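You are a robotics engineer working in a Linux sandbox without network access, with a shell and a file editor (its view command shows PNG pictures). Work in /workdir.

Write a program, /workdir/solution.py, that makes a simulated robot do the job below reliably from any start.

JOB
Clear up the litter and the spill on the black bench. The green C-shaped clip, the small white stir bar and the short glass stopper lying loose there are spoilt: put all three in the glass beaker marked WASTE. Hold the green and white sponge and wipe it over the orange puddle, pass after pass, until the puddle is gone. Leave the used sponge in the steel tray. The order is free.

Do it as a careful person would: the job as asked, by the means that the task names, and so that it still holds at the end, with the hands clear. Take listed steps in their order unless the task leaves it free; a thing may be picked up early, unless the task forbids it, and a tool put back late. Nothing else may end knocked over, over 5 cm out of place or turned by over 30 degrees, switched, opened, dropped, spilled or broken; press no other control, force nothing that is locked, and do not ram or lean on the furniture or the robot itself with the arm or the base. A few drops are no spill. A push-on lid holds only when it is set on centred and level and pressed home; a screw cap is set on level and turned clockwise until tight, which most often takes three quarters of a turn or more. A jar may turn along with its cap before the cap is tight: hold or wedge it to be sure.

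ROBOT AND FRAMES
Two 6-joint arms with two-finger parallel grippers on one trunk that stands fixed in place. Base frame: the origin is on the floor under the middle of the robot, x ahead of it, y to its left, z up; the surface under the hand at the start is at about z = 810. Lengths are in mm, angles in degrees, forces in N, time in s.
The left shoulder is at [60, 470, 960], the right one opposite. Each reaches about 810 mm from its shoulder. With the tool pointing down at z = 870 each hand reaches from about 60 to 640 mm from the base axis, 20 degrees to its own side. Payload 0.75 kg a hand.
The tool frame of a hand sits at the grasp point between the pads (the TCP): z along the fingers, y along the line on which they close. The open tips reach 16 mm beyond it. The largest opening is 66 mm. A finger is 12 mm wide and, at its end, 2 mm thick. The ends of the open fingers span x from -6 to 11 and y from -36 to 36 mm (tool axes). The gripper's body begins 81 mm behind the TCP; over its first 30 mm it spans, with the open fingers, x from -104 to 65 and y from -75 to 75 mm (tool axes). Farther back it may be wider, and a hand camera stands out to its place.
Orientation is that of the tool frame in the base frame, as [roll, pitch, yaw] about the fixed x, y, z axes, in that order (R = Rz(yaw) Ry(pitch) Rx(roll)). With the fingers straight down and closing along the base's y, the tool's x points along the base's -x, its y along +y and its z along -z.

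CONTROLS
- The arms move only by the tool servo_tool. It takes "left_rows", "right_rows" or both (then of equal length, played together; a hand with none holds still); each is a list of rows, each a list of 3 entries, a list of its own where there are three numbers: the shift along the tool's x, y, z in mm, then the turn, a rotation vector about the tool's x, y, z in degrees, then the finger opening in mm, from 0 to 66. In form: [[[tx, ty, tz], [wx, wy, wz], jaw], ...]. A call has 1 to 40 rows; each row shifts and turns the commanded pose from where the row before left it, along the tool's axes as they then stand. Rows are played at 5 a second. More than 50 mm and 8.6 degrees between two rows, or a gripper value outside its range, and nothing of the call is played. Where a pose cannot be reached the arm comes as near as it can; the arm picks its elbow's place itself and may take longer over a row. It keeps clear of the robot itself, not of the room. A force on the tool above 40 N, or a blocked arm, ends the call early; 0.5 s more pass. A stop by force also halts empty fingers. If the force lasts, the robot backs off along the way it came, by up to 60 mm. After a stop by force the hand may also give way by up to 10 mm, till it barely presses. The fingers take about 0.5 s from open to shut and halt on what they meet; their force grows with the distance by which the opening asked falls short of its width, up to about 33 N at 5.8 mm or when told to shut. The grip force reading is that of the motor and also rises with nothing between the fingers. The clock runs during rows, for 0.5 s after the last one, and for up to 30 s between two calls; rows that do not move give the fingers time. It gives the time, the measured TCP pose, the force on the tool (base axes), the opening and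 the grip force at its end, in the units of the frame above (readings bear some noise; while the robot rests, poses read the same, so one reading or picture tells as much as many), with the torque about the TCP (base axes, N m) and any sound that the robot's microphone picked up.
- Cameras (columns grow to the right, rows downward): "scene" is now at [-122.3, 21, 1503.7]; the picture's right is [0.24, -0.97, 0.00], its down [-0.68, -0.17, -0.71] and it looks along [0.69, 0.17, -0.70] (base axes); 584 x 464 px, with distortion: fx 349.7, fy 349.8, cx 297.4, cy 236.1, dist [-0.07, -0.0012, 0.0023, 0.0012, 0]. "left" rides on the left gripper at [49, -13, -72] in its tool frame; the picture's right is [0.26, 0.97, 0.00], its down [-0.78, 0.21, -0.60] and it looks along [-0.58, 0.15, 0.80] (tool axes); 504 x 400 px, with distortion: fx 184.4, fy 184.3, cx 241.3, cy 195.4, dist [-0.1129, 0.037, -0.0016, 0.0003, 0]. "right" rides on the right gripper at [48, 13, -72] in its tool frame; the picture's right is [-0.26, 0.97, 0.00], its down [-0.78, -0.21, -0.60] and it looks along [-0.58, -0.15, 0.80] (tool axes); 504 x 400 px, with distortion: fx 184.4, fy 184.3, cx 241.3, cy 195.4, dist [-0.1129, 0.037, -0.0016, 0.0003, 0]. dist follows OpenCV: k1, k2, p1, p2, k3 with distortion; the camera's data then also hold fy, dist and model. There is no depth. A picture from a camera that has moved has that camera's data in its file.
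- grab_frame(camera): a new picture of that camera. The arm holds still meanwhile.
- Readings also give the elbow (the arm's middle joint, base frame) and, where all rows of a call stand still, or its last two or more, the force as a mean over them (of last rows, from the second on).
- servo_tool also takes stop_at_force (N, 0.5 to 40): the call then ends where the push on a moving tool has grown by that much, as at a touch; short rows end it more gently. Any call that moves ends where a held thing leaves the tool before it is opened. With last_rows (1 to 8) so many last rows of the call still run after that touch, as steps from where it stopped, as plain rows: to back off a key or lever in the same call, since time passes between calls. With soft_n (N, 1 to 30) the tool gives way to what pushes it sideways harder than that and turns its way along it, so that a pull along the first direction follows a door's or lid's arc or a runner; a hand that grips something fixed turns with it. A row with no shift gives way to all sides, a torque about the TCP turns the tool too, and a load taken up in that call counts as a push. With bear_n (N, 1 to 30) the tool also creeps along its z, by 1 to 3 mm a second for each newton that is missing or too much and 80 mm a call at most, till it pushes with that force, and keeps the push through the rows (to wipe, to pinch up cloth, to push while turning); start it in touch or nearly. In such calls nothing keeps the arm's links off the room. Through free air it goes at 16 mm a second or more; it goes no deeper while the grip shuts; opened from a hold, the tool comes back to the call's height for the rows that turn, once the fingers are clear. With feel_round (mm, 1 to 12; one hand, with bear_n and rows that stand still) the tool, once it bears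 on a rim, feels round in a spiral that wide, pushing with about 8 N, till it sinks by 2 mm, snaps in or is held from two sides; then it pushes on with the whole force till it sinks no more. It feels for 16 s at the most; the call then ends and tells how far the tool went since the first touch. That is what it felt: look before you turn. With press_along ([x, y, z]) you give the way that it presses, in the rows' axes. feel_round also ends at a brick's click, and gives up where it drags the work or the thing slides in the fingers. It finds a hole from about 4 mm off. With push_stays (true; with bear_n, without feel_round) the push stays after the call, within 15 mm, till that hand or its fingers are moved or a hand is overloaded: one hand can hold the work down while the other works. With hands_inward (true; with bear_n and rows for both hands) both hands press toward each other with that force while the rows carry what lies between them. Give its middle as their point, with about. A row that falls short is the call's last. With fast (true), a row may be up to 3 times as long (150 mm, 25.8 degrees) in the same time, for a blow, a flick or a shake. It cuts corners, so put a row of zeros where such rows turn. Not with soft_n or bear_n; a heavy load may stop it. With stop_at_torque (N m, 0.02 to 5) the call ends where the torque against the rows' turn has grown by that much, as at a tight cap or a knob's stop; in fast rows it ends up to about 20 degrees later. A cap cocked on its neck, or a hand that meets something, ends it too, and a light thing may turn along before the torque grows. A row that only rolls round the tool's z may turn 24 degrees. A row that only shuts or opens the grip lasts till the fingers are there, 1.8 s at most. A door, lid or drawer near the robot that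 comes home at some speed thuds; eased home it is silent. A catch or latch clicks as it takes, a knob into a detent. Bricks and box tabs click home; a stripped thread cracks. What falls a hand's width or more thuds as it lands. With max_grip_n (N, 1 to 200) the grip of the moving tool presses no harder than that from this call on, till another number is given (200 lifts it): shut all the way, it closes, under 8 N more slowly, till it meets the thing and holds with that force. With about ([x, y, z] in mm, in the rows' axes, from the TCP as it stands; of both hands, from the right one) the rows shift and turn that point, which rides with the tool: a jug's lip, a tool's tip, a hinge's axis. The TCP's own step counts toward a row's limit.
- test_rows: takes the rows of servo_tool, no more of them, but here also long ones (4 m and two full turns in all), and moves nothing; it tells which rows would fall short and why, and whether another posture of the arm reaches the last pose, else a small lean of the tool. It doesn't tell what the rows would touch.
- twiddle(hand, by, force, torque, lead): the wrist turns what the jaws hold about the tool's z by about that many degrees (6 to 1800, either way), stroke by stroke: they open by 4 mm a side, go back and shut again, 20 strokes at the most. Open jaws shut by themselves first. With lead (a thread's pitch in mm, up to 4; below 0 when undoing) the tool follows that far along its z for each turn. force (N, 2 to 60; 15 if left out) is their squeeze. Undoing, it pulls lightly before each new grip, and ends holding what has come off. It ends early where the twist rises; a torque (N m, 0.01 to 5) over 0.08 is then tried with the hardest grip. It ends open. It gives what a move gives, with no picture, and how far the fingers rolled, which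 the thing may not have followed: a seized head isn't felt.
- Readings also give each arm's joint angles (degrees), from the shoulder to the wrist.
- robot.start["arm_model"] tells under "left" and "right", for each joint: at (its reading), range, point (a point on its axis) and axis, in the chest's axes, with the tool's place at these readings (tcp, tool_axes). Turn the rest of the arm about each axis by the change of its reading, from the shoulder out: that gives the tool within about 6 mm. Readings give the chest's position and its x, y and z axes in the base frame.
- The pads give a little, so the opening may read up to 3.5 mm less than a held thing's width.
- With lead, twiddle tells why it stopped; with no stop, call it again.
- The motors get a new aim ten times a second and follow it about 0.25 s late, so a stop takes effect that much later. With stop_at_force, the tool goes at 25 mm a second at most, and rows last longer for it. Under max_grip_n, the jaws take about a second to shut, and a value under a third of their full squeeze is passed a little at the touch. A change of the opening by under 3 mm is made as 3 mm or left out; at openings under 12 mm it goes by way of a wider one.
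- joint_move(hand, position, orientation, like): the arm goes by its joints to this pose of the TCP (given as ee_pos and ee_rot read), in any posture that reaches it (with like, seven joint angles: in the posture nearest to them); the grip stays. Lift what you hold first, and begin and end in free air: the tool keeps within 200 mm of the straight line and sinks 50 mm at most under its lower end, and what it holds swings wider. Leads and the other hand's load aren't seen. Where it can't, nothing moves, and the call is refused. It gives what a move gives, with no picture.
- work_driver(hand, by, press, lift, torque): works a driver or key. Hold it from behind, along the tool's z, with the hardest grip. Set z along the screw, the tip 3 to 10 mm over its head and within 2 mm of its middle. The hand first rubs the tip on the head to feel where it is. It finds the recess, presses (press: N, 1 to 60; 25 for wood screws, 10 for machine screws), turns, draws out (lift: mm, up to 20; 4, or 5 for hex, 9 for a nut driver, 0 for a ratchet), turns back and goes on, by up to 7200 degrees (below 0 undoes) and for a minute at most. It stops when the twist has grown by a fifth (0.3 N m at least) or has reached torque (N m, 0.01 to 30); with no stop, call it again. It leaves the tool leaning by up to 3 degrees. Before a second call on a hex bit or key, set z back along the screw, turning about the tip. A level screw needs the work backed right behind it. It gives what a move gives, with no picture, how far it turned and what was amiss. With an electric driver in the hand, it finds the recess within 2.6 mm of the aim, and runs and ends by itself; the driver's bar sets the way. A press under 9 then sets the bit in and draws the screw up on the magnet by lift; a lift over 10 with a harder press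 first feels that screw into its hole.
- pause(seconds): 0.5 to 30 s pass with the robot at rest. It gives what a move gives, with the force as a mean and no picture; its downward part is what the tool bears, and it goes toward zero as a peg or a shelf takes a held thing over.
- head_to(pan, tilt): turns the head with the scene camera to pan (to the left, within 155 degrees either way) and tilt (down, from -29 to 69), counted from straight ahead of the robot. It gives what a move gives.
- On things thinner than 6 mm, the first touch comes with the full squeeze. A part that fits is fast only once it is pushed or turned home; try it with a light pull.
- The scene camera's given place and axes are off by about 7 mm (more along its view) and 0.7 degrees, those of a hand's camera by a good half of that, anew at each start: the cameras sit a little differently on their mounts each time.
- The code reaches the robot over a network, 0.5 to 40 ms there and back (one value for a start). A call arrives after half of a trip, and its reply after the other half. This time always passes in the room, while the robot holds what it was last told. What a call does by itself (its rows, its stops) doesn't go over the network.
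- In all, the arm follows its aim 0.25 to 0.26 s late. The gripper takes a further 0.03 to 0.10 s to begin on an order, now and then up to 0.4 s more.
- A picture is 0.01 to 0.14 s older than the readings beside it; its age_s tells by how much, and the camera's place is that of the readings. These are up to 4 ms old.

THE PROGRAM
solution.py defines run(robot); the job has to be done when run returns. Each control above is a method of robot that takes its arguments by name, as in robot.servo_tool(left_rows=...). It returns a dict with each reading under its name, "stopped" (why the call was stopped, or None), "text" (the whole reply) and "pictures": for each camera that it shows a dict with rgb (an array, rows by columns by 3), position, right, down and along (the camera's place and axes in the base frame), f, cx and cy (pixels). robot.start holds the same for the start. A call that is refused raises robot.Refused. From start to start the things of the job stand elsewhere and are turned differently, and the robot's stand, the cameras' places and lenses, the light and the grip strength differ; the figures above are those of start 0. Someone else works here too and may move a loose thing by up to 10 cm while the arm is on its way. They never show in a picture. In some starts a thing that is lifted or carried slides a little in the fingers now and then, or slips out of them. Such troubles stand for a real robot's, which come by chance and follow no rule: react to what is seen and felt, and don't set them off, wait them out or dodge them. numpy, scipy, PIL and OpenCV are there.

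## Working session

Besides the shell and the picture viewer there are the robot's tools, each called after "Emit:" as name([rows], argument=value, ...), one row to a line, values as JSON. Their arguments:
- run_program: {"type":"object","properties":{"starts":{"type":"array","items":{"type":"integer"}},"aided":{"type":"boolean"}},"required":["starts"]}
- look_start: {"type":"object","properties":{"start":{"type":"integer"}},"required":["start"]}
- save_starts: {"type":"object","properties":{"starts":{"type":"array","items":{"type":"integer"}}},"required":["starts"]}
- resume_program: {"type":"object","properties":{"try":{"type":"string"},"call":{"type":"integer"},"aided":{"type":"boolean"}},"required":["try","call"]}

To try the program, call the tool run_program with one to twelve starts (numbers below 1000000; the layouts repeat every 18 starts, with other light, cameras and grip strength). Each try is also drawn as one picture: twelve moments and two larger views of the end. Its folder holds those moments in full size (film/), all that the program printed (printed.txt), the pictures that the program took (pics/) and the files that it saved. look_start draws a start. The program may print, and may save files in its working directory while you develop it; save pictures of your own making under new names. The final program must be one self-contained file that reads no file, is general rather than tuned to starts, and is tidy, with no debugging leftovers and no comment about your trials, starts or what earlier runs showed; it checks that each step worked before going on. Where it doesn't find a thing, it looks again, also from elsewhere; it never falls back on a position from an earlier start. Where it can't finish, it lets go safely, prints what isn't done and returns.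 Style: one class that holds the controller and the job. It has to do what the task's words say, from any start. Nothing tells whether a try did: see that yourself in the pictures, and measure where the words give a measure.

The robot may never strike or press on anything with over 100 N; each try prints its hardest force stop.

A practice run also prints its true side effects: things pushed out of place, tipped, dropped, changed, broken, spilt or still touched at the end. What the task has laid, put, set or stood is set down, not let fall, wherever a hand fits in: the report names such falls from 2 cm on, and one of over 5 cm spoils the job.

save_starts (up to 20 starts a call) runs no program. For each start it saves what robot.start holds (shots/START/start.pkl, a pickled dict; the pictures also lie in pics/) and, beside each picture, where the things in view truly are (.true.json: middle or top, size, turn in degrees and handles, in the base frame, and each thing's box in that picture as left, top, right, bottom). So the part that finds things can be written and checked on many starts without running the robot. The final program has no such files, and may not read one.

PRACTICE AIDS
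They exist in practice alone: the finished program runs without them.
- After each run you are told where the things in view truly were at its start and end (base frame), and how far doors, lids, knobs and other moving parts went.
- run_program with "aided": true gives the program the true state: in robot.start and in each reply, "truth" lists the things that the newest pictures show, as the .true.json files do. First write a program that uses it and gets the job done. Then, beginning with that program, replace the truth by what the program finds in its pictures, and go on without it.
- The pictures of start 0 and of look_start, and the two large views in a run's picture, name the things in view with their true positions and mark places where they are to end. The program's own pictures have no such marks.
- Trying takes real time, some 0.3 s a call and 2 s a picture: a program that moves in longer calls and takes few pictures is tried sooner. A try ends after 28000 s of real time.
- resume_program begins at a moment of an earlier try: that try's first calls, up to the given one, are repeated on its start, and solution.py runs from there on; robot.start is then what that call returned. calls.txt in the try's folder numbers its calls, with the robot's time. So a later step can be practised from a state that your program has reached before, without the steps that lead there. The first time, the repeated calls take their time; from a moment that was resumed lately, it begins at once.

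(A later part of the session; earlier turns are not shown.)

View /workdir/my/scenes0.png

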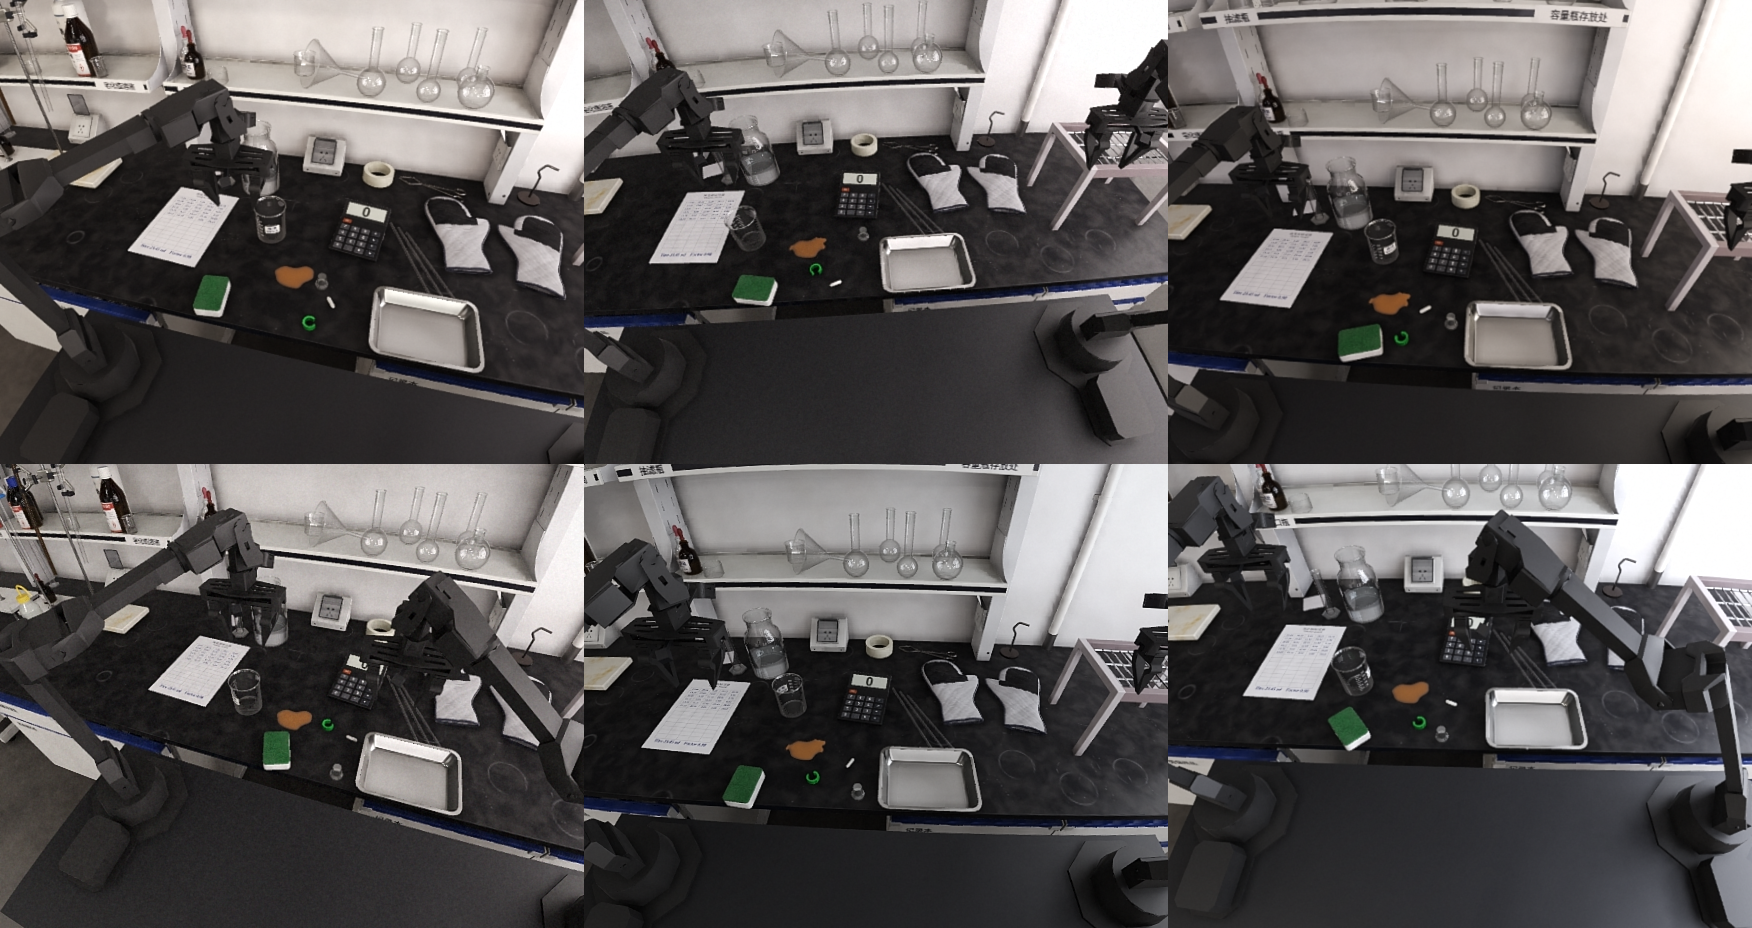

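View /workdir/my/scenes1.png

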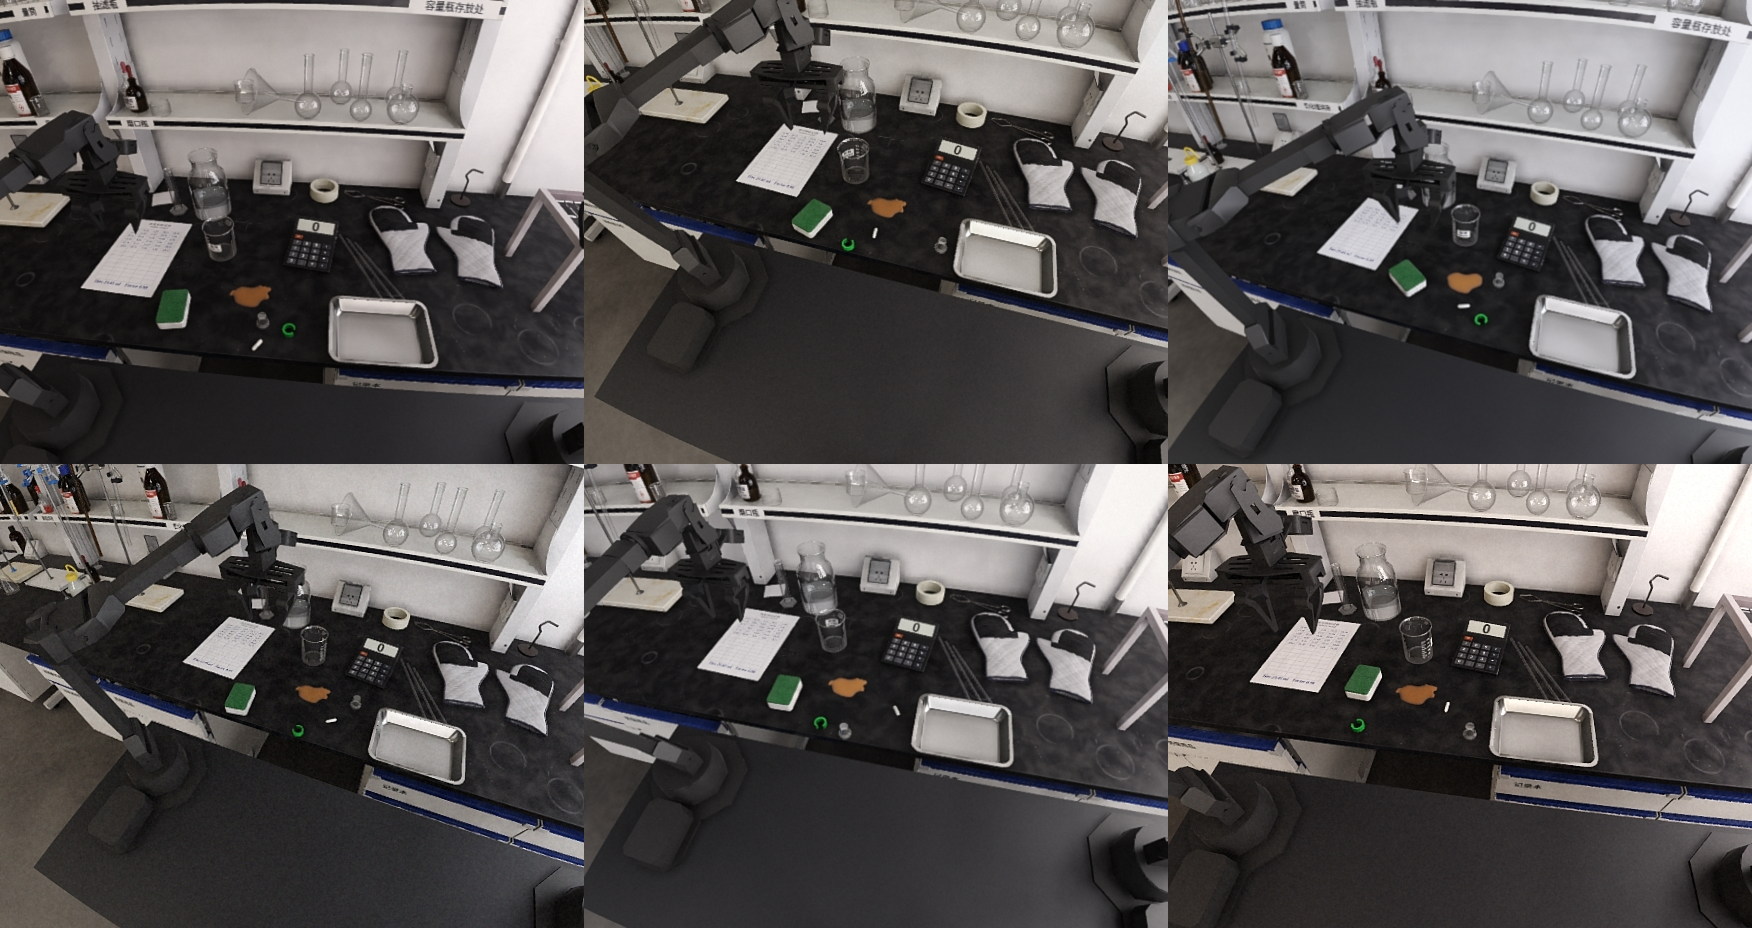

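View /workdir/my/scenes2.png

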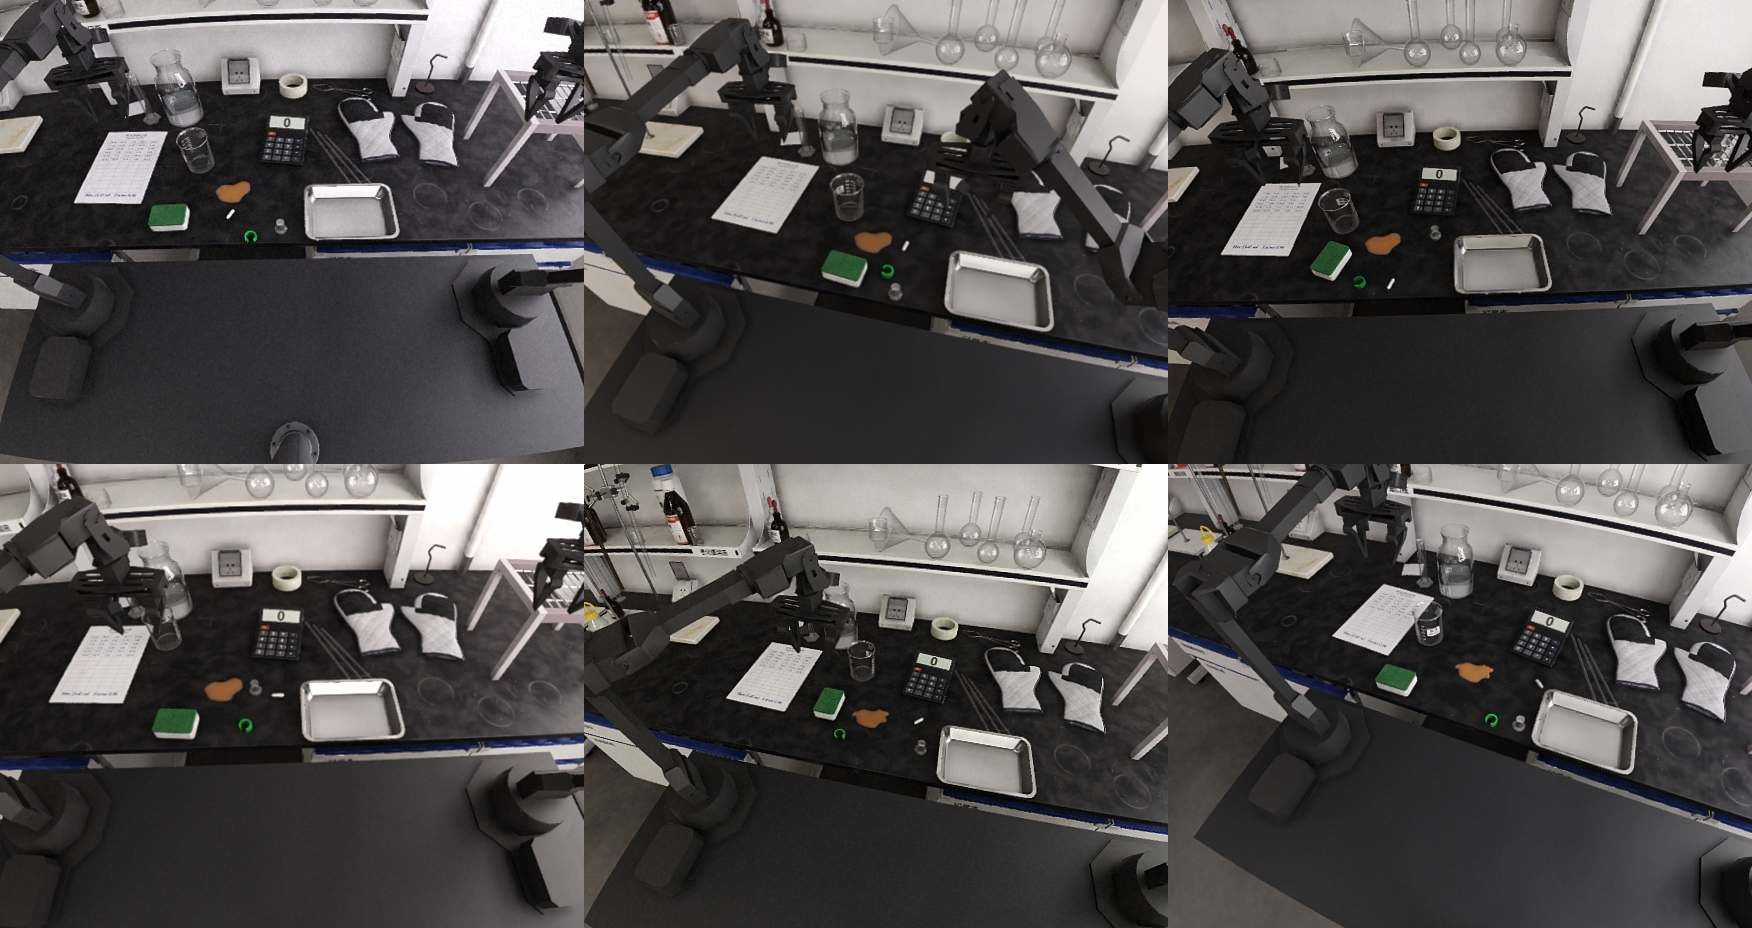

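```bash
cd /workdir; python3 -c "
from PIL import Image
W=Image.new('RGB',(504*3,400*2))
for i,s in enumerate([0,1,4,7,11,17]):
    W.paste(Image.open(f'shots/{s}/pics/000_left.png'),((i%3)*504,(i//3)*400))
W.save(f'my/lefts.png')
im=Image.open('shots/13/pics/000_scene.png').crop((110,10,430,330)).resize((1280,1280),Image.BICUBIC)
import numpy as np
a=np.array(im)/255.; Image.fromarray((a**0.6*255).astype('uint8')).save('my/crop.png')
"
python3 - <<'E'
import pickle
for s in range(18):
    st=pickle.load(open(f'/workdir/shots/{s}/start.pkl','rb'))
    p=st['pictures']
    print(s,[ (c,p[c]['rgb'].shape[:2],p[c]['f'],p[c]['cx'],p[c]['cy'],p[c]['dist'][:2].tolist()) for c in ('scene','left')], p['scene']['position'])
E
```

```text
0 [('scene', (464, 584), 349.7, 297.4, 236.1, [-0.07, -0.0012]), ('left', (400, 504), 184.4, 241.3, 195.4, [-0.1129, 0.037])] [-122.3   21.  1503.7]
1 [('scene', (464, 584), 296.4, 297.4, 236.1, [-0.07, -0.0012]), ('left', (400, 504), 184.4, 241.3, 195.4, [-0.1129, 0.037])] [-125.8   -5.2 1494.7]
2 [('scene', (464, 584), 332.1, 297.4, 236.1, [-0.07, -0.0012]), ('left', (400, 504), 184.4, 241.3, 195.4, [-0.1129, 0.037])] [-117.4    3.7 1507.9]
3 [('scene', (464, 584), 318.7, 297.4, 236.1, [-0.07, -0.0012]), ('left', (400, 504), 184.4, 241.3, 195.4, [-0.1129, 0.037])] [-126.6   25.8 1499.1]
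4 [('scene', (464, 584), 317.8, 297.4, 236.1, [-0.07, -0.0012]), ('left', (400, 504), 184.4, 241.3, 195.4, [-0.1129, 0.037])] [-119.7    3.2 1503.7]
5 [('scene', (464, 584), 321.4, 297.4, 236.1, [-0.07, -0.0012]), ('left', (400, 504), 184.4, 241.3, 195.4, [-0.1129, 0.037])] [-127.9    2.4 1491.6]
6 [('scene', (464, 584), 331.0, 297.4, 236.1, [-0.07, -0.0012]), ('left', (400, 504), 184.4, 241.3, 195.4, [-0.1129, 0.037])] [-118.     7.2 1507.1]
7 [('scene', (464, 584), 310.6, 297.4, 236.1, [-0.07, -0.0012]), ('left', (400, 504), 184.4, 241.3, 195.4, [-0.1129, 0.037])] [-134.2   21.6 1487.9]
8 [('scene', (464, 584), 309.0, 297.4, 236.1, [-0.07, -0.0012]), ('left', (400, 504), 184.4, 241.3, 195.4, [-0.1129, 0.037])] [-123.    23.9 1503.8]
9 [('scene', (464, 584), 295.8, 297.4, 236.1, [-0.07, -0.0012]), ('left', (400, 504), 184.4, 241.3, 195.4, [-0.1129, 0.037])] [-129.7   29.1 1496.4]
10 [('scene', (464, 584), 314.9, 297.4, 236.1, [-0.07, -0.0012]), ('left', (400, 504), 184.4, 241.3, 195.4, [-0.1129, 0.037])] [-129.5   15.4 1491.6]
11 [('scene', (464, 584), 346.5, 297.4, 236.1, [-0.07, -0.0012]), ('left', (400, 504), 184.4, 241.3, 195.4, [-0.1129, 0.037])] [-125.7   11.1 1495.6]
12 [('scene', (464, 584), 306.0, 297.4, 236.1, [-0.07, -0.0012]), ('left', (400, 504), 184.4, 241.3, 195.4, [-0.1129, 0.037])] [-135.6   -2.  1483.2]
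13 [('scene', (464, 584), 330.5, 297.4, 236.1, [-0.07, -0.0012]), ('left', (400, 504), 184.4, 241.3, 195.4, [-0.1129, 0.037])] [-127.1   18.2 1495.5]
14 [('scene', (464, 584), 312.0, 297.4, 236.1, [-0.07, -0.0012]), ('left', (400, 504), 184.4, 241.3, 195.4, [-0.1129, 0.037])] [-126.9   -3.  1493.1]
15 [('scene', (464, 584), 326.5, 297.4, 236.1, [-0.07, -0.0012]), ('left', (400, 504), 184.4, 241.3, 195.4, [-0.1129, 0.037])] [-129.1   -3.6 1490.5]
16 [('scene', (464, 584), 297.8, 297.4, 236.1, [-0.07, -0.0012]), ('left', (400, 504), 184.4, 241.3, 195.4, [-0.1129, 0.037])] [-125.    17.2 1497.9]
17 [('scene', (464, 584), 312.7, 297.4, 236.1, [-0.07, -0.0012]), ('left', (400, 504), 184.4, 241.3, 195.4, [-0.1129, 0.037])] [-135.6   27.  1488.4]
```

View /workdir/my/lefts.png

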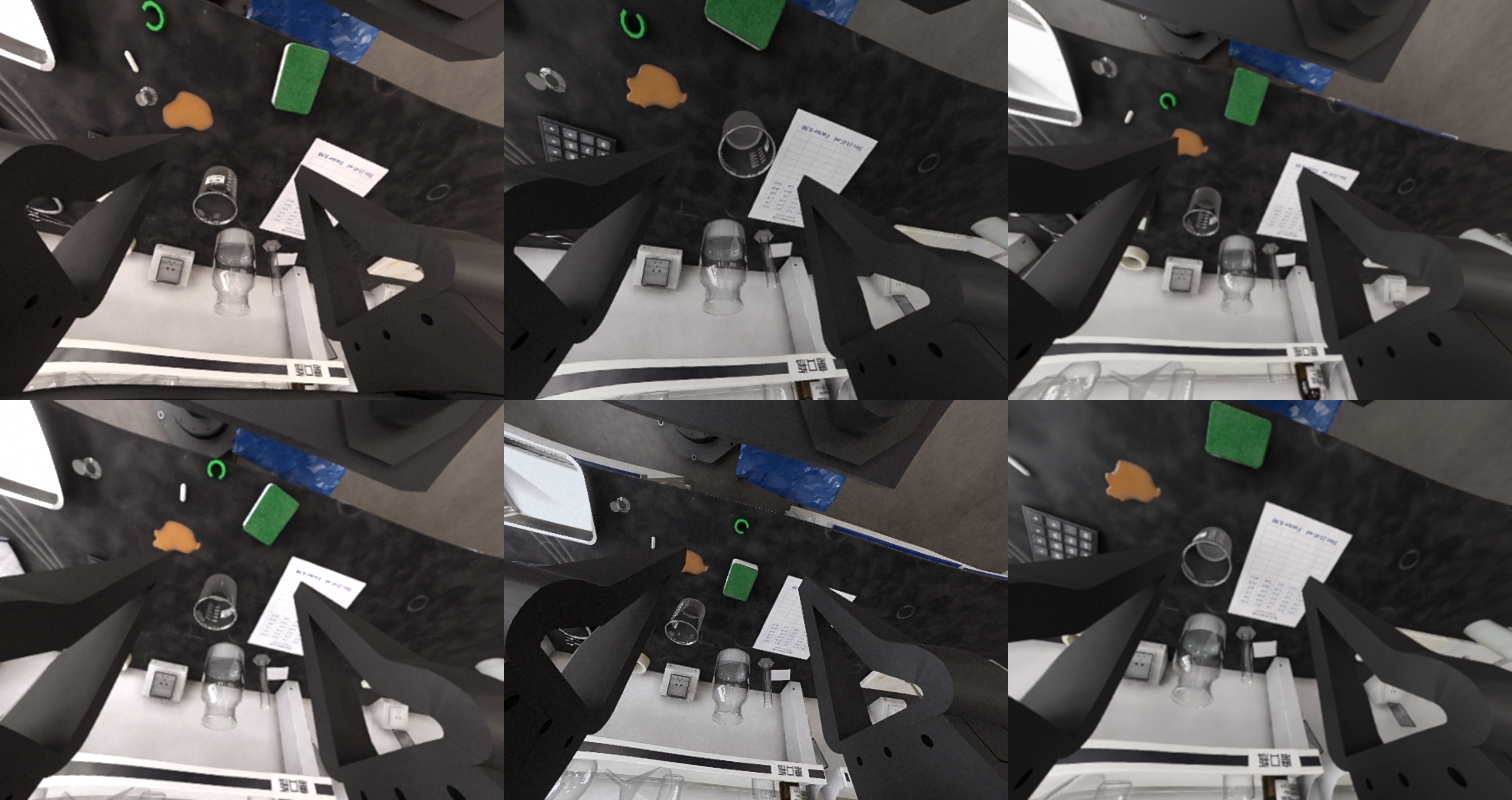

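View /workdir/my/crop.png

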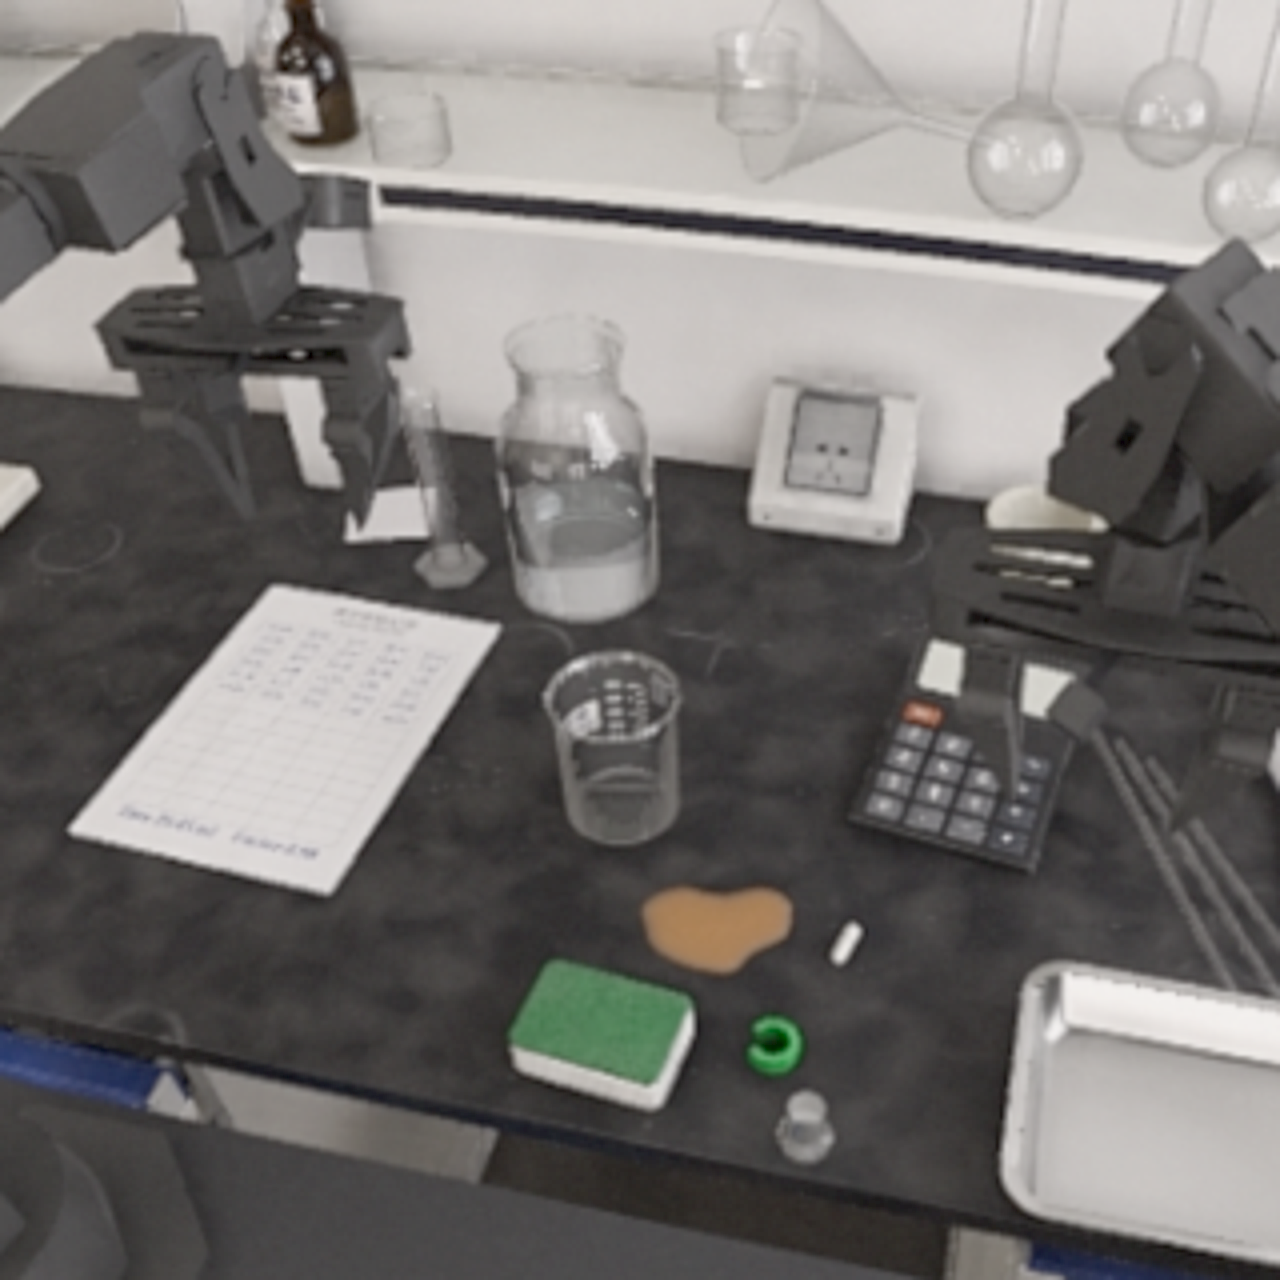

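```bash
cd /workdir; cat > solution.py <<'E'
import numpy as np, pickle
from scipy.spatial.transform import Rotation as Rot
def pose(r,h):
    return np.array(r[h+'_ee_pos'],float), Rot.from_euler('xyz',r[h+'_ee_rot'],degrees=True).as_matrix()
def rows_to(p,R,p1,R1,jaw,step=40,ang=7):
    rv=Rot.from_matrix(R.T@R1).as_rotvec()
    n=int(max(1,np.ceil(np.linalg.norm(p1-p)/step),np.ceil(np.degrees(np.linalg.norm(rv))/ang)))
    out=[];Rc=R
    for i in range(n):
        out.append([(Rc.T@(p1-p)/n).tolist(),np.degrees(rv/n).tolist(),jaw])
        Rc=Rc@Rot.from_rotvec(rv/n).as_matrix()
    return out
def down(yaw): return Rot.from_euler('xyz',[180,0,180+yaw],degrees=True).as_matrix()
def run(robot):
    log=[]
    r=robot.start
    print(r.get('truth'))
    def show(tag,r):
        log.append((tag,r))
        print('---',tag, [k for k in r.keys()], list(r.get('pictures',{}).keys()))
        print(r['text'])
    for i in range(3):
        r=robot.servo_tool(left_rows=[[[0,0,0],[0,0,0],66]]*2); show('zero',r)
    p,R=pose(r,'left')
    for tgt in ([305,-150,900],[305,-150,835],[305,-100,835],[355,-100,835],[452,0,822],[605,268,870],[605,350,870],[605,350,1000],[250,250,822],[250,450,822],[305,-150,1000],[305,-100,950]):
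        t=robot.test_rows(left_rows=rows_to(p,R,np.array(tgt,float),down(0),66,step=1000,ang=100)); print(tgt,t['text'])
    r=robot.servo_tool(left_rows=rows_to(p,R,np.array([330,150,950.]),down(0),66)); show('move',r)
    for i in range(3):
        r=robot.servo_tool(left_rows=[[[0,0,0],[0,0,0],66]]*2); show('zero',r)
    r=robot.grab_frame(camera='left'); show('grab',r)
    r=robot.grab_frame(camera='scene'); show('grab',r)
    for j in (40,20,8,0):
        r=robot.servo_tool(left_rows=[[[0,0,0],[0,0,0],j]]); show('jaw',r)
        r=robot.grab_frame(camera='left'); show('grab',r)
    pickle.dump(log,open('log.pkl','wb'))
E
```

```text
(no output)
```

Emit:
run_program(starts=[0], aided=true)

```text
start 0: the program ran to its end; ended at 12 s after 29 calls; force stops 0; side effects: sponge was laid on the spill, not wiped over it; picture: runs/002_start0/film.png
truly, at the start (base frame, mm): joint clip middle [276.0, 99.0, 816.0], turned -74.0 degrees; waste beaker middle [535.0, 263.0, 863.0], turned -123.0 degrees; stir bar middle [344.0, 61.0, 814.0], turned -145.0 degrees; glass stopper middle [391.0, 92.0, 828.0], turned 96.0 degrees; sponge middle [289.0, 338.0, 826.0]; steel tray top [305.0, -150.0, 813.0], turned -90.0 degrees; drying frame middle [520.0, -722.0, 928.0], turned -90.0 degrees; calculator 0 key middle [521.0, 73.0, 826.0], slid to -0.0 (shut 0.0, open 2.0); calculator 1 key middle [545.0, 70.0, 828.0], slid to -0.0 (shut 0.0, open 2.0); calculator point key middle [517.0, 44.0, 826.0], slid to -0.0 (shut 0.0, open 2.0); calculator 2 key middle [540.0, 41.0, 828.0], slid to -0.0 (shut 0.0, open 2.0); calculator 4 key middle [568.0, 67.0, 830.0], slid to -0.0 (shut 0.0, open 2.0); calculator equals key middle [513.0, 15.0,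 826.0], slid to -0.0 (shut 0.0, open 2.0); calculator 5 key middle [564.0, 38.0, 830.0], slid to -0.0 (shut 0.0, open 2.0); calculator 3 key middle [536.0, 12.0, 828.0], slid to -0.0 (shut 0.0, open 2.0); calculator 7 key middle [591.0, 64.0, 832.0], slid to -0.0 (shut 0.0, open 2.0)
truly, at the end (base frame, mm): joint clip middle [276.0, 99.0, 816.0], turned -74.0 degrees; waste beaker middle [535.0, 263.0, 863.0], turned -123.0 degrees; stir bar middle [344.0, 61.0, 814.0], turned -145.0 degrees; glass stopper middle [391.0, 92.0, 828.0], turned 96.0 degrees; sponge middle [289.0, 338.0, 826.0]; steel tray top [305.0, -150.0, 813.0], turned -90.0 degrees; calculator 0 key middle [521.0, 73.0, 826.0], slid to -0.0 (shut 0.0, open 2.0); calculator point key middle [517.0, 44.0, 826.0], slid to -0.0 (shut 0.0, open 2.0); calculator equals key middle [513.0, 15.0, 826.0], slid to -0.0 (shut 0.0, open 2.0); calculator 1 key middle [545.0, 70.0, 828.0], slid to -0.0 (shut 0.0, open 2.0); calculator 2 key middle [540.0, 41.0, 828.0], slid to -0.0 (shut 0.0, open 2.0); calculator plus key middle [509.0, -14.0, 826.0], slid to -0.0 (shut 0.0, open 2.0); calculator 3 key middle [536.0, 12.0, 828.0], slid to -0.0 (shut 0.0, open 2.0); calculator 4 key middle [568.0, 67.0, 830.0], slid to -0.0 (shut 0.0, open 2.0); calculator 5 key middle [564.0, 38.0, 830.0], slid to -0.0 (shut 0.0, open 2.0); calculator minus key middle [532.0, -17.0, 828.0], slid to -0.0 (shut 0.0, open 2.0)
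truly, parts that move: calculator 0 key slides from 0 (shut) to 2 (open) mm: -0 at the start, -0 to -0 on the way, -0 at the end; calculator 1 key slides from 0 (shut) to 2 (open) mm: -0 at the start, -0 to -0 on the way, -0 at the end; calculator point key slides from 0 (shut) to 2 (open) mm: -0 at the start, -0 to -0 on the way, -0 at the end; calculator 2 key slides from 0 (shut) to 2 (open) mm: -0 at the start, -0 to -0 on the way, -0 at the end; calculator 4 key slides from 0 (shut) to 2 (open) mm: -0 at the start, -0 to -0 on the way, -0 at the end; calculator equals key slides from 0 (shut) to 2 (open) mm: -0 at the start, -0 to -0 on the way, -0 at the end; calculator 5 key slides from 0 (shut) to 2 (open) mm: -0 at the start, -0 to -0 on the way, -0 at the end; calculator 3 key slides from 0 (shut) to 2 (open) mm: -0 at the start, -0 to -0 on the way, -0 at the end
e', 'right_mean force', 'right_torque', 'right_width', 'right_finger_force', 'right_joint angles', 'right_elbow', "left joints allow a turn about the tool's z of", 'chest position', 'chest axes', 'head pan, tilt', 'truth', 'pictures'] []
t: 10.8
left_ee_pos: [330.8, 149.9, 952.7]
left_ee_rot: [-179.7, 0.5, -179.9]
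left_force: [-5.0, 7.7, 1.5]
left_mean force: [-2.65, 3.22, 2.02]
left_torque: [0.0, -0.18, -0.03]
left_width: 8.0
left_finger_force: 0.1
left_joint angles: [49.8, 13.8, 0.0, 92.5, -0.1, 73.1, 49.9]
left_elbow: [143.9, 371.0, 1236.9]
right_ee_pos: [300.3, -470.4, 1158.7]
right_ee_rot: [-179.9, -0.4, -179.9]
right_force: [-2.0, 0.6, -1.4]
right_mean force: [-2.15, 0.64, -2.06]
right_torque: [-0.05, -0.12, -0.01]
right_width: 65.9
right_finger_force: 0.1
right_joint angles: [0.0, -19.3, 0.0, 90.6, -0.1, 109.0, -0.2]
right_elbow: [17.1, -470.0, 1263.0]
left joints allow a turn about the tool's z of: [220.0, -120.0]
chest position: [-0.1, -0.1, 960.1]
chest axes: [[1.0, 0.0, 0.0], [0.0, 1.0, 0.0], [0.0, 0.0, 1.0]]
head pan, tilt: [13.9, 44.8]
--- grab ['stopped', 'text', 'taken', 'truth', 'pictures'] ['left']
taken
--- jaw ['stopped', 'text', 't', 'left_ee_pos', 'left_ee_rot', 'left_force', 'left_mean force', 'left_torque', 'left_width', 'left_finger_force', 'left_joint angles', 'left_elbow', 'right_ee_pos', 'right_ee_rot', 'right_force', 'right_mean force', 'right_torque', 'right_width', 'right_finger_force', 'right_joint angles', 'right_elbow', "left joints allow a turn about the tool's z of", 'chest position', 'chest axes', 'head pan, tilt', 'truth', 'pictures'] []
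t: 11.8
left_ee_pos: [331.0, 150.0, 952.5]
left_ee_rot: [-179.8, 0.6, -179.9]
left_force: [2.7, -1.4, 4.8]
left_mean force: [0.58, 0.53, 3.93]
left_torque: [0.23, 0.35, 0.02]
left_width: 0.0
left_finger_force: 25.5
left_joint angles: [49.8, 13.8, 0.0, 92.6, -0.2, 73.1, 50.0]
left_elbow: [143.9, 371.0, 1236.9]
right_ee_pos: [300.3, -470.4, 1158.7]
right_ee_rot: [-179.9, -0.4, -179.9]
right_force: [-2.0, 0.9, -1.8]
right_mean force: [-1.74, 0.5, -1.87]
right_torque: [-0.01, -0.17, -0.01]
right_width: 65.9
right_finger_force: 0.0
right_joint angles: [0.0, -19.3, 0.0, 90.6, -0.1, 109.0, -0.2]
right_elbow: [17.1, -470.0, 1263.0]
left joints allow a turn about the tool's z of: [220.0, -120.0]
chest position: [-0.1, -0.1, 960.1]
chest axes: [[1.0, 0.0, 0.0], [0.0, 1.0, 0.0], [0.0, 0.0, 1.0]]
head pan, tilt: [13.9, 44.8]
--- grab ['stopped', 'text', 'taken', 'truth', 'pictures'] ['left']
taken
```

```bash
cd /workdir; ls runs/002_start0 runs/002_start0/*/; cat runs/002_start0/calls.txt | cut -c1-200; grep -v '^right\|^chest\|^head\|^---.*stopped' runs/002_start0/printed.txt | cut -c1-400 | head -120
```

```text
runs/002_start0:
calls.txt
film
film.png
log.pkl
pics
printed.txt
solution.py

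runs/002_start0/film/:
00_0s.png
01_0s.png
02_6s.png
03_6s.png
04_6s.png
05_6s.png
06_8s.png
07_8s.png
08_8s.png
09_8s.png
10_12s.png
11_12s.png

runs/002_start0/pics/:
000_left.json
000_left.png
000_right.json
000_right.png
000_scene.json
000_scene.png
021_left.json
021_left.png
022_scene.json
022_scene.png
024_left.json
024_left.png
026_left.json
026_left.png
028_left.json
028_left.png
030_left.json
030_left.png
1 0.9 s servo_tool
2 1.9 s servo_tool
3 2.9 s servo_tool
4 2.9 s test_rows
5 2.9 s test_rows
6 3.0 s test_rows
7 3.0 s test_rows
8 3.0 s test_rows
9 3.1 s test_rows
10 3.1 s test_rows
11 3.2 s test_rows
12 3.2 s test_rows
13 3.2 s test_rows
14 3.3 s test_rows
15 3.3 s test_rows
16 4.9 s servo_tool
17 5.8 s servo_tool
18 6.8 s servo_tool
19 7.7 s servo_tool
20 7.8 s grab_frame
21 7.8 s grab_frame
22 8.8 s servo_tool
23 8.8 s grab_frame
24 9.8 s servo_tool
25 9.8 s grab_frame
26 10.8 s servo_tool
27 10.8 s grab_frame
28 11.8 s servo_tool
29 11.8 s grab_frame
[{'name': 'joint clip', 'centre': [276.0, 99.0, 816.0], 'size': [28.0, 30.0, 12.0], 'yaw': -74.0, 'tilt': 0, 'foot_top_z': [810.0, 822.0]}, {'name': 'waste beaker', 'centre': [535.0, 263.0, 863.0], 'size': [86.0, 82.0, 106.0], 'yaw': -123.0, 'tilt': 0, 'foot_top_z': [810.0, 916.0]}, {'name': 'stir bar', 'centre': [344.0, 61.0, 814.0], 'size': [30.0, 8.0, 8.0], 'yaw': -145.0, 'tilt': 0, 'foot_top_z
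t: 0.9
left_ee_pos: [329.2, 258.9, 1103.5]
left_ee_rot: [179.7, -0.4, -180.0]
left_force: [-1.3, 0.9, -1.4]
left_mean force: [-1.49, 0.63, -0.99]
left_torque: [0.1, -0.03, 0.08]
left_width: 65.9
left_finger_force: 0.0
left_joint angles: [38.1, -2.4, 0.0, 84.6, 0.0, 98.4, 38.0]
left_elbow: [97.0, 441.0, 1262.0]
left joints allow a turn about the tool's z of: [210.0, -130.0]
t: 1.9
left_ee_pos: [329.3, 258.9, 1103.6]
left_ee_rot: [179.7, -0.4, -180.0]
left_force: [-1.1, 0.4, -2.0]
left_mean force: [-1.65, 0.25, -1.56]
left_torque: [0.12, -0.06, 0.06]
left_width: 65.9
left_finger_force: 0.0
left_joint angles: [38.1, -2.4, 0.0, 84.6, 0.0, 98.4, 38.0]
left_elbow: [97.0, 441.0, 1262.0]
left joints allow a turn about the tool's z of: [210.0, -130.0]
t: 2.9
left_ee_pos: [329.4, 258.9, 1103.6]
left_ee_rot: [179.7, -0.4, -180.0]
left_force: [-1.5, 0.2, -0.5]
left_mean force: [-1.95, 0.4, -1.19]
left_torque: [0.12, -0.02, 0.02]
left_width: 65.9
left_finger_force: 0.1
left_joint angles: [38.1, -2.4, 0.0, 84.6, 0.0, 98.4, 38.0]
left_elbow: [97.0, 441.0, 1262.0]
left joints allow a turn about the tool's z of: [210.0, -130.0]
[305, -150, 900] left hand would fall short: row 1 (row 1: the arm is stretched; short by 115.0 mm and 0.0 degrees; no clear posture reaches the last pose from here)
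[305, -150, 835] left hand would fall short: row 1 (row 1: the arm is stretched; short by 102.0 mm and 0.0 degrees; no clear posture reaches the last pose from here)
[305, -100, 835] left hand would fall short: row 1 (row 1: joint 2 at its end (1 is at the shoulder); short by 32.0 mm and 0.0 degrees; no clear posture reaches the last pose from here; it does with the tool turned by [-30.0, 0.0, 0.0] degrees about the base axes)
[355, -100, 835] left hand would fall short: row 1 (row 1: the arm is stretched; short by 66.0 mm and 0.0 degrees; no clear posture reaches the last pose from here; it does with the tool turned by [-30.0, 0.0, 0.0] degrees about the base axes)
[452, 0, 822] left hand would fall short: row 1 (row 1: joint 2 at its end (1 is at the shoulder); short by 16.0 mm and 0.0 degrees; no clear posture reaches the last pose from here; it does with the tool turned by [-30.0, 0.0, 0.0] degrees about the base axes)
[605, 268, 870] every row is in reach
[605, 350, 870] every row is in reach
[605, 350, 1000] left hand would fall short: row 1 (row 1: the arm is stretched; short by 4.0 mm and 0.0 degrees; no clear posture reaches the last pose from here; it does with the tool turned by [0.0, -15.0, 0.0] degrees about the base axes)
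[250, 250, 822] every row is in reach
[250, 450, 822] every row is in reach
[305, -150, 1000] left hand would fall short: row 1 (row 1: the arm is stretched; short by 148.0 mm and 0.0 degrees; no clear posture reaches the last pose from here)
[305, -100, 950] left hand would fall short: row 1 (row 1: the arm is stretched; short by 67.0 mm and 0.0 degrees; no clear posture reaches the last pose from here; it does with the tool turned by [-30.0, 0.0, 0.0] degrees about the base axes)
t: 4.9
left_ee_pos: [331.5, 150.5, 957.0]
left_ee_rot: [-179.4, 0.6, -179.8]
left_force: [2.5, -1.5, 6.1]
left_torque: [0.18, 0.32, -0.02]
left_width: 65.9
left_finger_force: 0.1
left_joint angles: [49.7, 13.4, 0.0, 92.3, -0.1, 73.5, 49.8]
left_elbow: [142.9, 372.9, 1238.0]
left joints allow a turn about the tool's z of: [220.0, -120.0]
t: 5.8
left_ee_pos: [331.3, 150.0, 955.4]
left_ee_rot: [-179.4, 0.7, -179.8]
left_force: [1.8, -1.2, 7.0]
left_mean force: [2.53, -1.76, 6.82]
left_torque: [0.24, 0.31, 0.03]
left_width: 65.9
left_finger_force: 0.1
left_joint angles: [49.7, 13.5, 0.0, 92.4, -0.1, 73.2, 49.9]
left_elbow: [143.0, 371.9, 1238.1]
left joints allow a turn about the tool's z of: [220.0, -120.0]
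t: 6.8
left_ee_pos: [331.1, 150.1, 955.1]
left_ee_rot: [-179.5, 0.6, -179.8]
left_force: [1.7, -0.5, 6.2]
left_mean force: [2.05, -1.35, 6.31]
left_torque: [0.19, 0.33, -0.01]
left_width: 65.9
left_finger_force: 0.1
left_joint angles: [49.8, 13.5, 0.0, 92.5, -0.1, 73.2, 49.9]
left_elbow: [143.0, 371.9, 1238.1]
left joints allow a turn about the tool's z of: [220.0, -120.0]
t: 7.7
left_ee_pos: [331.1, 150.3, 954.8]
left_ee_rot: [-179.5, 0.6, -179.9]
left_force: [1.5, 0.3, 5.3]
left_mean force: [1.59, -0.46, 5.76]
left_torque: [0.17, 0.34, -0.04]
left_width: 65.9
left_finger_force: 0.0
left_joint angles: [49.8, 13.6, 0.0, 92.5, -0.1, 73.2, 49.9]
left_elbow: [143.0, 371.9, 1238.1]
left joints allow a turn about the tool's z of: [220.0, -120.0]
taken
taken
t: 8.8
left_ee_pos: [330.9, 150.1, 953.0]
left_ee_rot: [-179.7, 0.4, -179.9]
left_force: [-4.3, 5.6, -0.3]
left_mean force: [-2.81, 4.65, 1.73]
left_torque: [-0.29, -0.26, -0.01]
left_width: 39.9
left_finger_force: 0.0
left_joint angles: [49.8, 13.8, 0.0, 92.5, -0.1, 73.2, 49.9]
left_elbow: [143.9, 371.0, 1236.9]
left joints allow a turn about the tool's z of: [220.0, -120.0]
taken
t: 9.8
left_ee_pos: [331.1, 150.2, 952.8]
left_ee_rot: [-179.8, 0.5, -179.9]
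left_force: [2.2, -1.4, 4.6]
left_mean force: [0.47, 0.47, 3.42]
left_torque: [0.26, 0.31, 0.03]
left_width: 19.9
left_finger_force: 0.1
left_joint angles: [49.8, 13.8, 0.0, 92.5, -0.2, 73.1, 49.9]
left_elbow: [143.9, 371.0, 1236.9]
left joints allow a turn about the tool's z of: [220.0, -120.0]
taken
t: 10.8
left_ee_pos: [330.8, 149.9, 952.7]
left_ee_rot: [-179.7, 0.5, -179.9]
left_force: [-5.0, 7.7, 1.5]
left_mean force: [-2.65, 3.22, 2.02]
```

```bash
cd /workdir; cat > probe_lib.py <<'E'
import numpy as np, pickle
from scipy.spatial.transform import Rotation as Rot
def pose(r,h):
    return np.array(r[h+'_ee_pos'],float), Rot.from_euler('xyz',r[h+'_ee_rot'],degrees=True).as_matrix()
def rows_to(p,R,p1,R1,jaw,step=40,ang=7):
    rv=Rot.from_matrix(R.T@R1).as_rotvec()
    n=int(max(1,np.ceil(np.linalg.norm(p1-p)/step),np.ceil(np.degrees(np.linalg.norm(rv))/ang)))
    out=[];Rc=R
    for i in range(n):
        out.append([(Rc.T@(p1-p)/n).tolist(),np.degrees(rv/n).tolist(),float(jaw)])
        Rc=Rc@Rot.from_rotvec(rv/n).as_matrix()
    return out
def down(yaw,lean=0): return (Rot.from_euler('z',yaw,degrees=True)*Rot.from_euler('y',-lean,degrees=True)*Rot.from_euler('xyz',[180,0,180],degrees=True)).as_matrix()
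class P:
    def __init__(s,robot):
        s.robot=robot; s.r=robot.start; s.log=[('start',robot.start,None)]
        s.cmd={h:pose(s.r,h) for h in('left','right')}; s.jaw={'left':66,'right':66}
    def go(s,p,R,jaw=None,h='left',hold=0,step=40,ang=7,tag='go',**kw):
        if jaw is not None: s.jaw[h]=jaw
        p=np.array(p,float)
        rows=rows_to(*s.cmd[h],p,R,s.jaw[h],step,ang)+[[[0,0,0],[0,0,0],float(s.jaw[h])]]*hold
        for i in range(0,len(rows),40):
            s.r=s.robot.servo_tool(**{h+'_rows':rows[i:i+40]},**kw)
        s.cmd[h]=(p,R)
        m,Rm=pose(s.r,h)
        print(tag,'t',s.r['t'],'cmd',p.round(1),'err',(m-p).round(1),'rot',Rot.from_matrix(Rm@R.T).as_rotvec(degrees=True).round(1),'F',s.r[h+'_force'],'w',s.r[h+'_width'],s.r[h+'_finger_force'],s.r['stopped'])
        s.log.append((tag,s.r,s.cmd[h]))
        return s.r
    def pic(s,cam,tag='pic'):
        r=s.robot.grab_frame(camera=cam); r['reading']=s.r
        s.log.append((tag,r,cam)); return r
    def save(s): pickle.dump(s.log,open('log.pkl','wb'))
E
cat > p2.py <<'E'
def run(robot):
    a=P(robot)
    if a.cmd['right'][0][1]>-300: a.go([300,-400,1150],down(0),h='right')
    robot.head_to(pan=5,tilt=52)
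    a.go([250,380,1050],down(-20),hold=2); a.pic('scene')
    for p,yaw,lean in [([330,200,1000],0,0),([330,200,1000],-45,0),([330,200,1000],45,0),([330,200,1000],-90,0),([330,150,920],0,0),([330,100,900],-45,0),([400,50,900],-45,0),([400,50,900],-45,20),([330,100,950],-45,20),([300,300,950],-20,0),([300,300,950],-20,25),([400,300,1000],0,0),([500,280,1000],0,0),([580,280,980],-20,0),([450,150,950],0,0),([330,200,1000],0,0)]:
        a.go(p,down(yaw,lean),hold=2); a.pic('left')
    a.save()
E
cat probe_lib.py p2.py > solution.py
```

```text
(no output)
```

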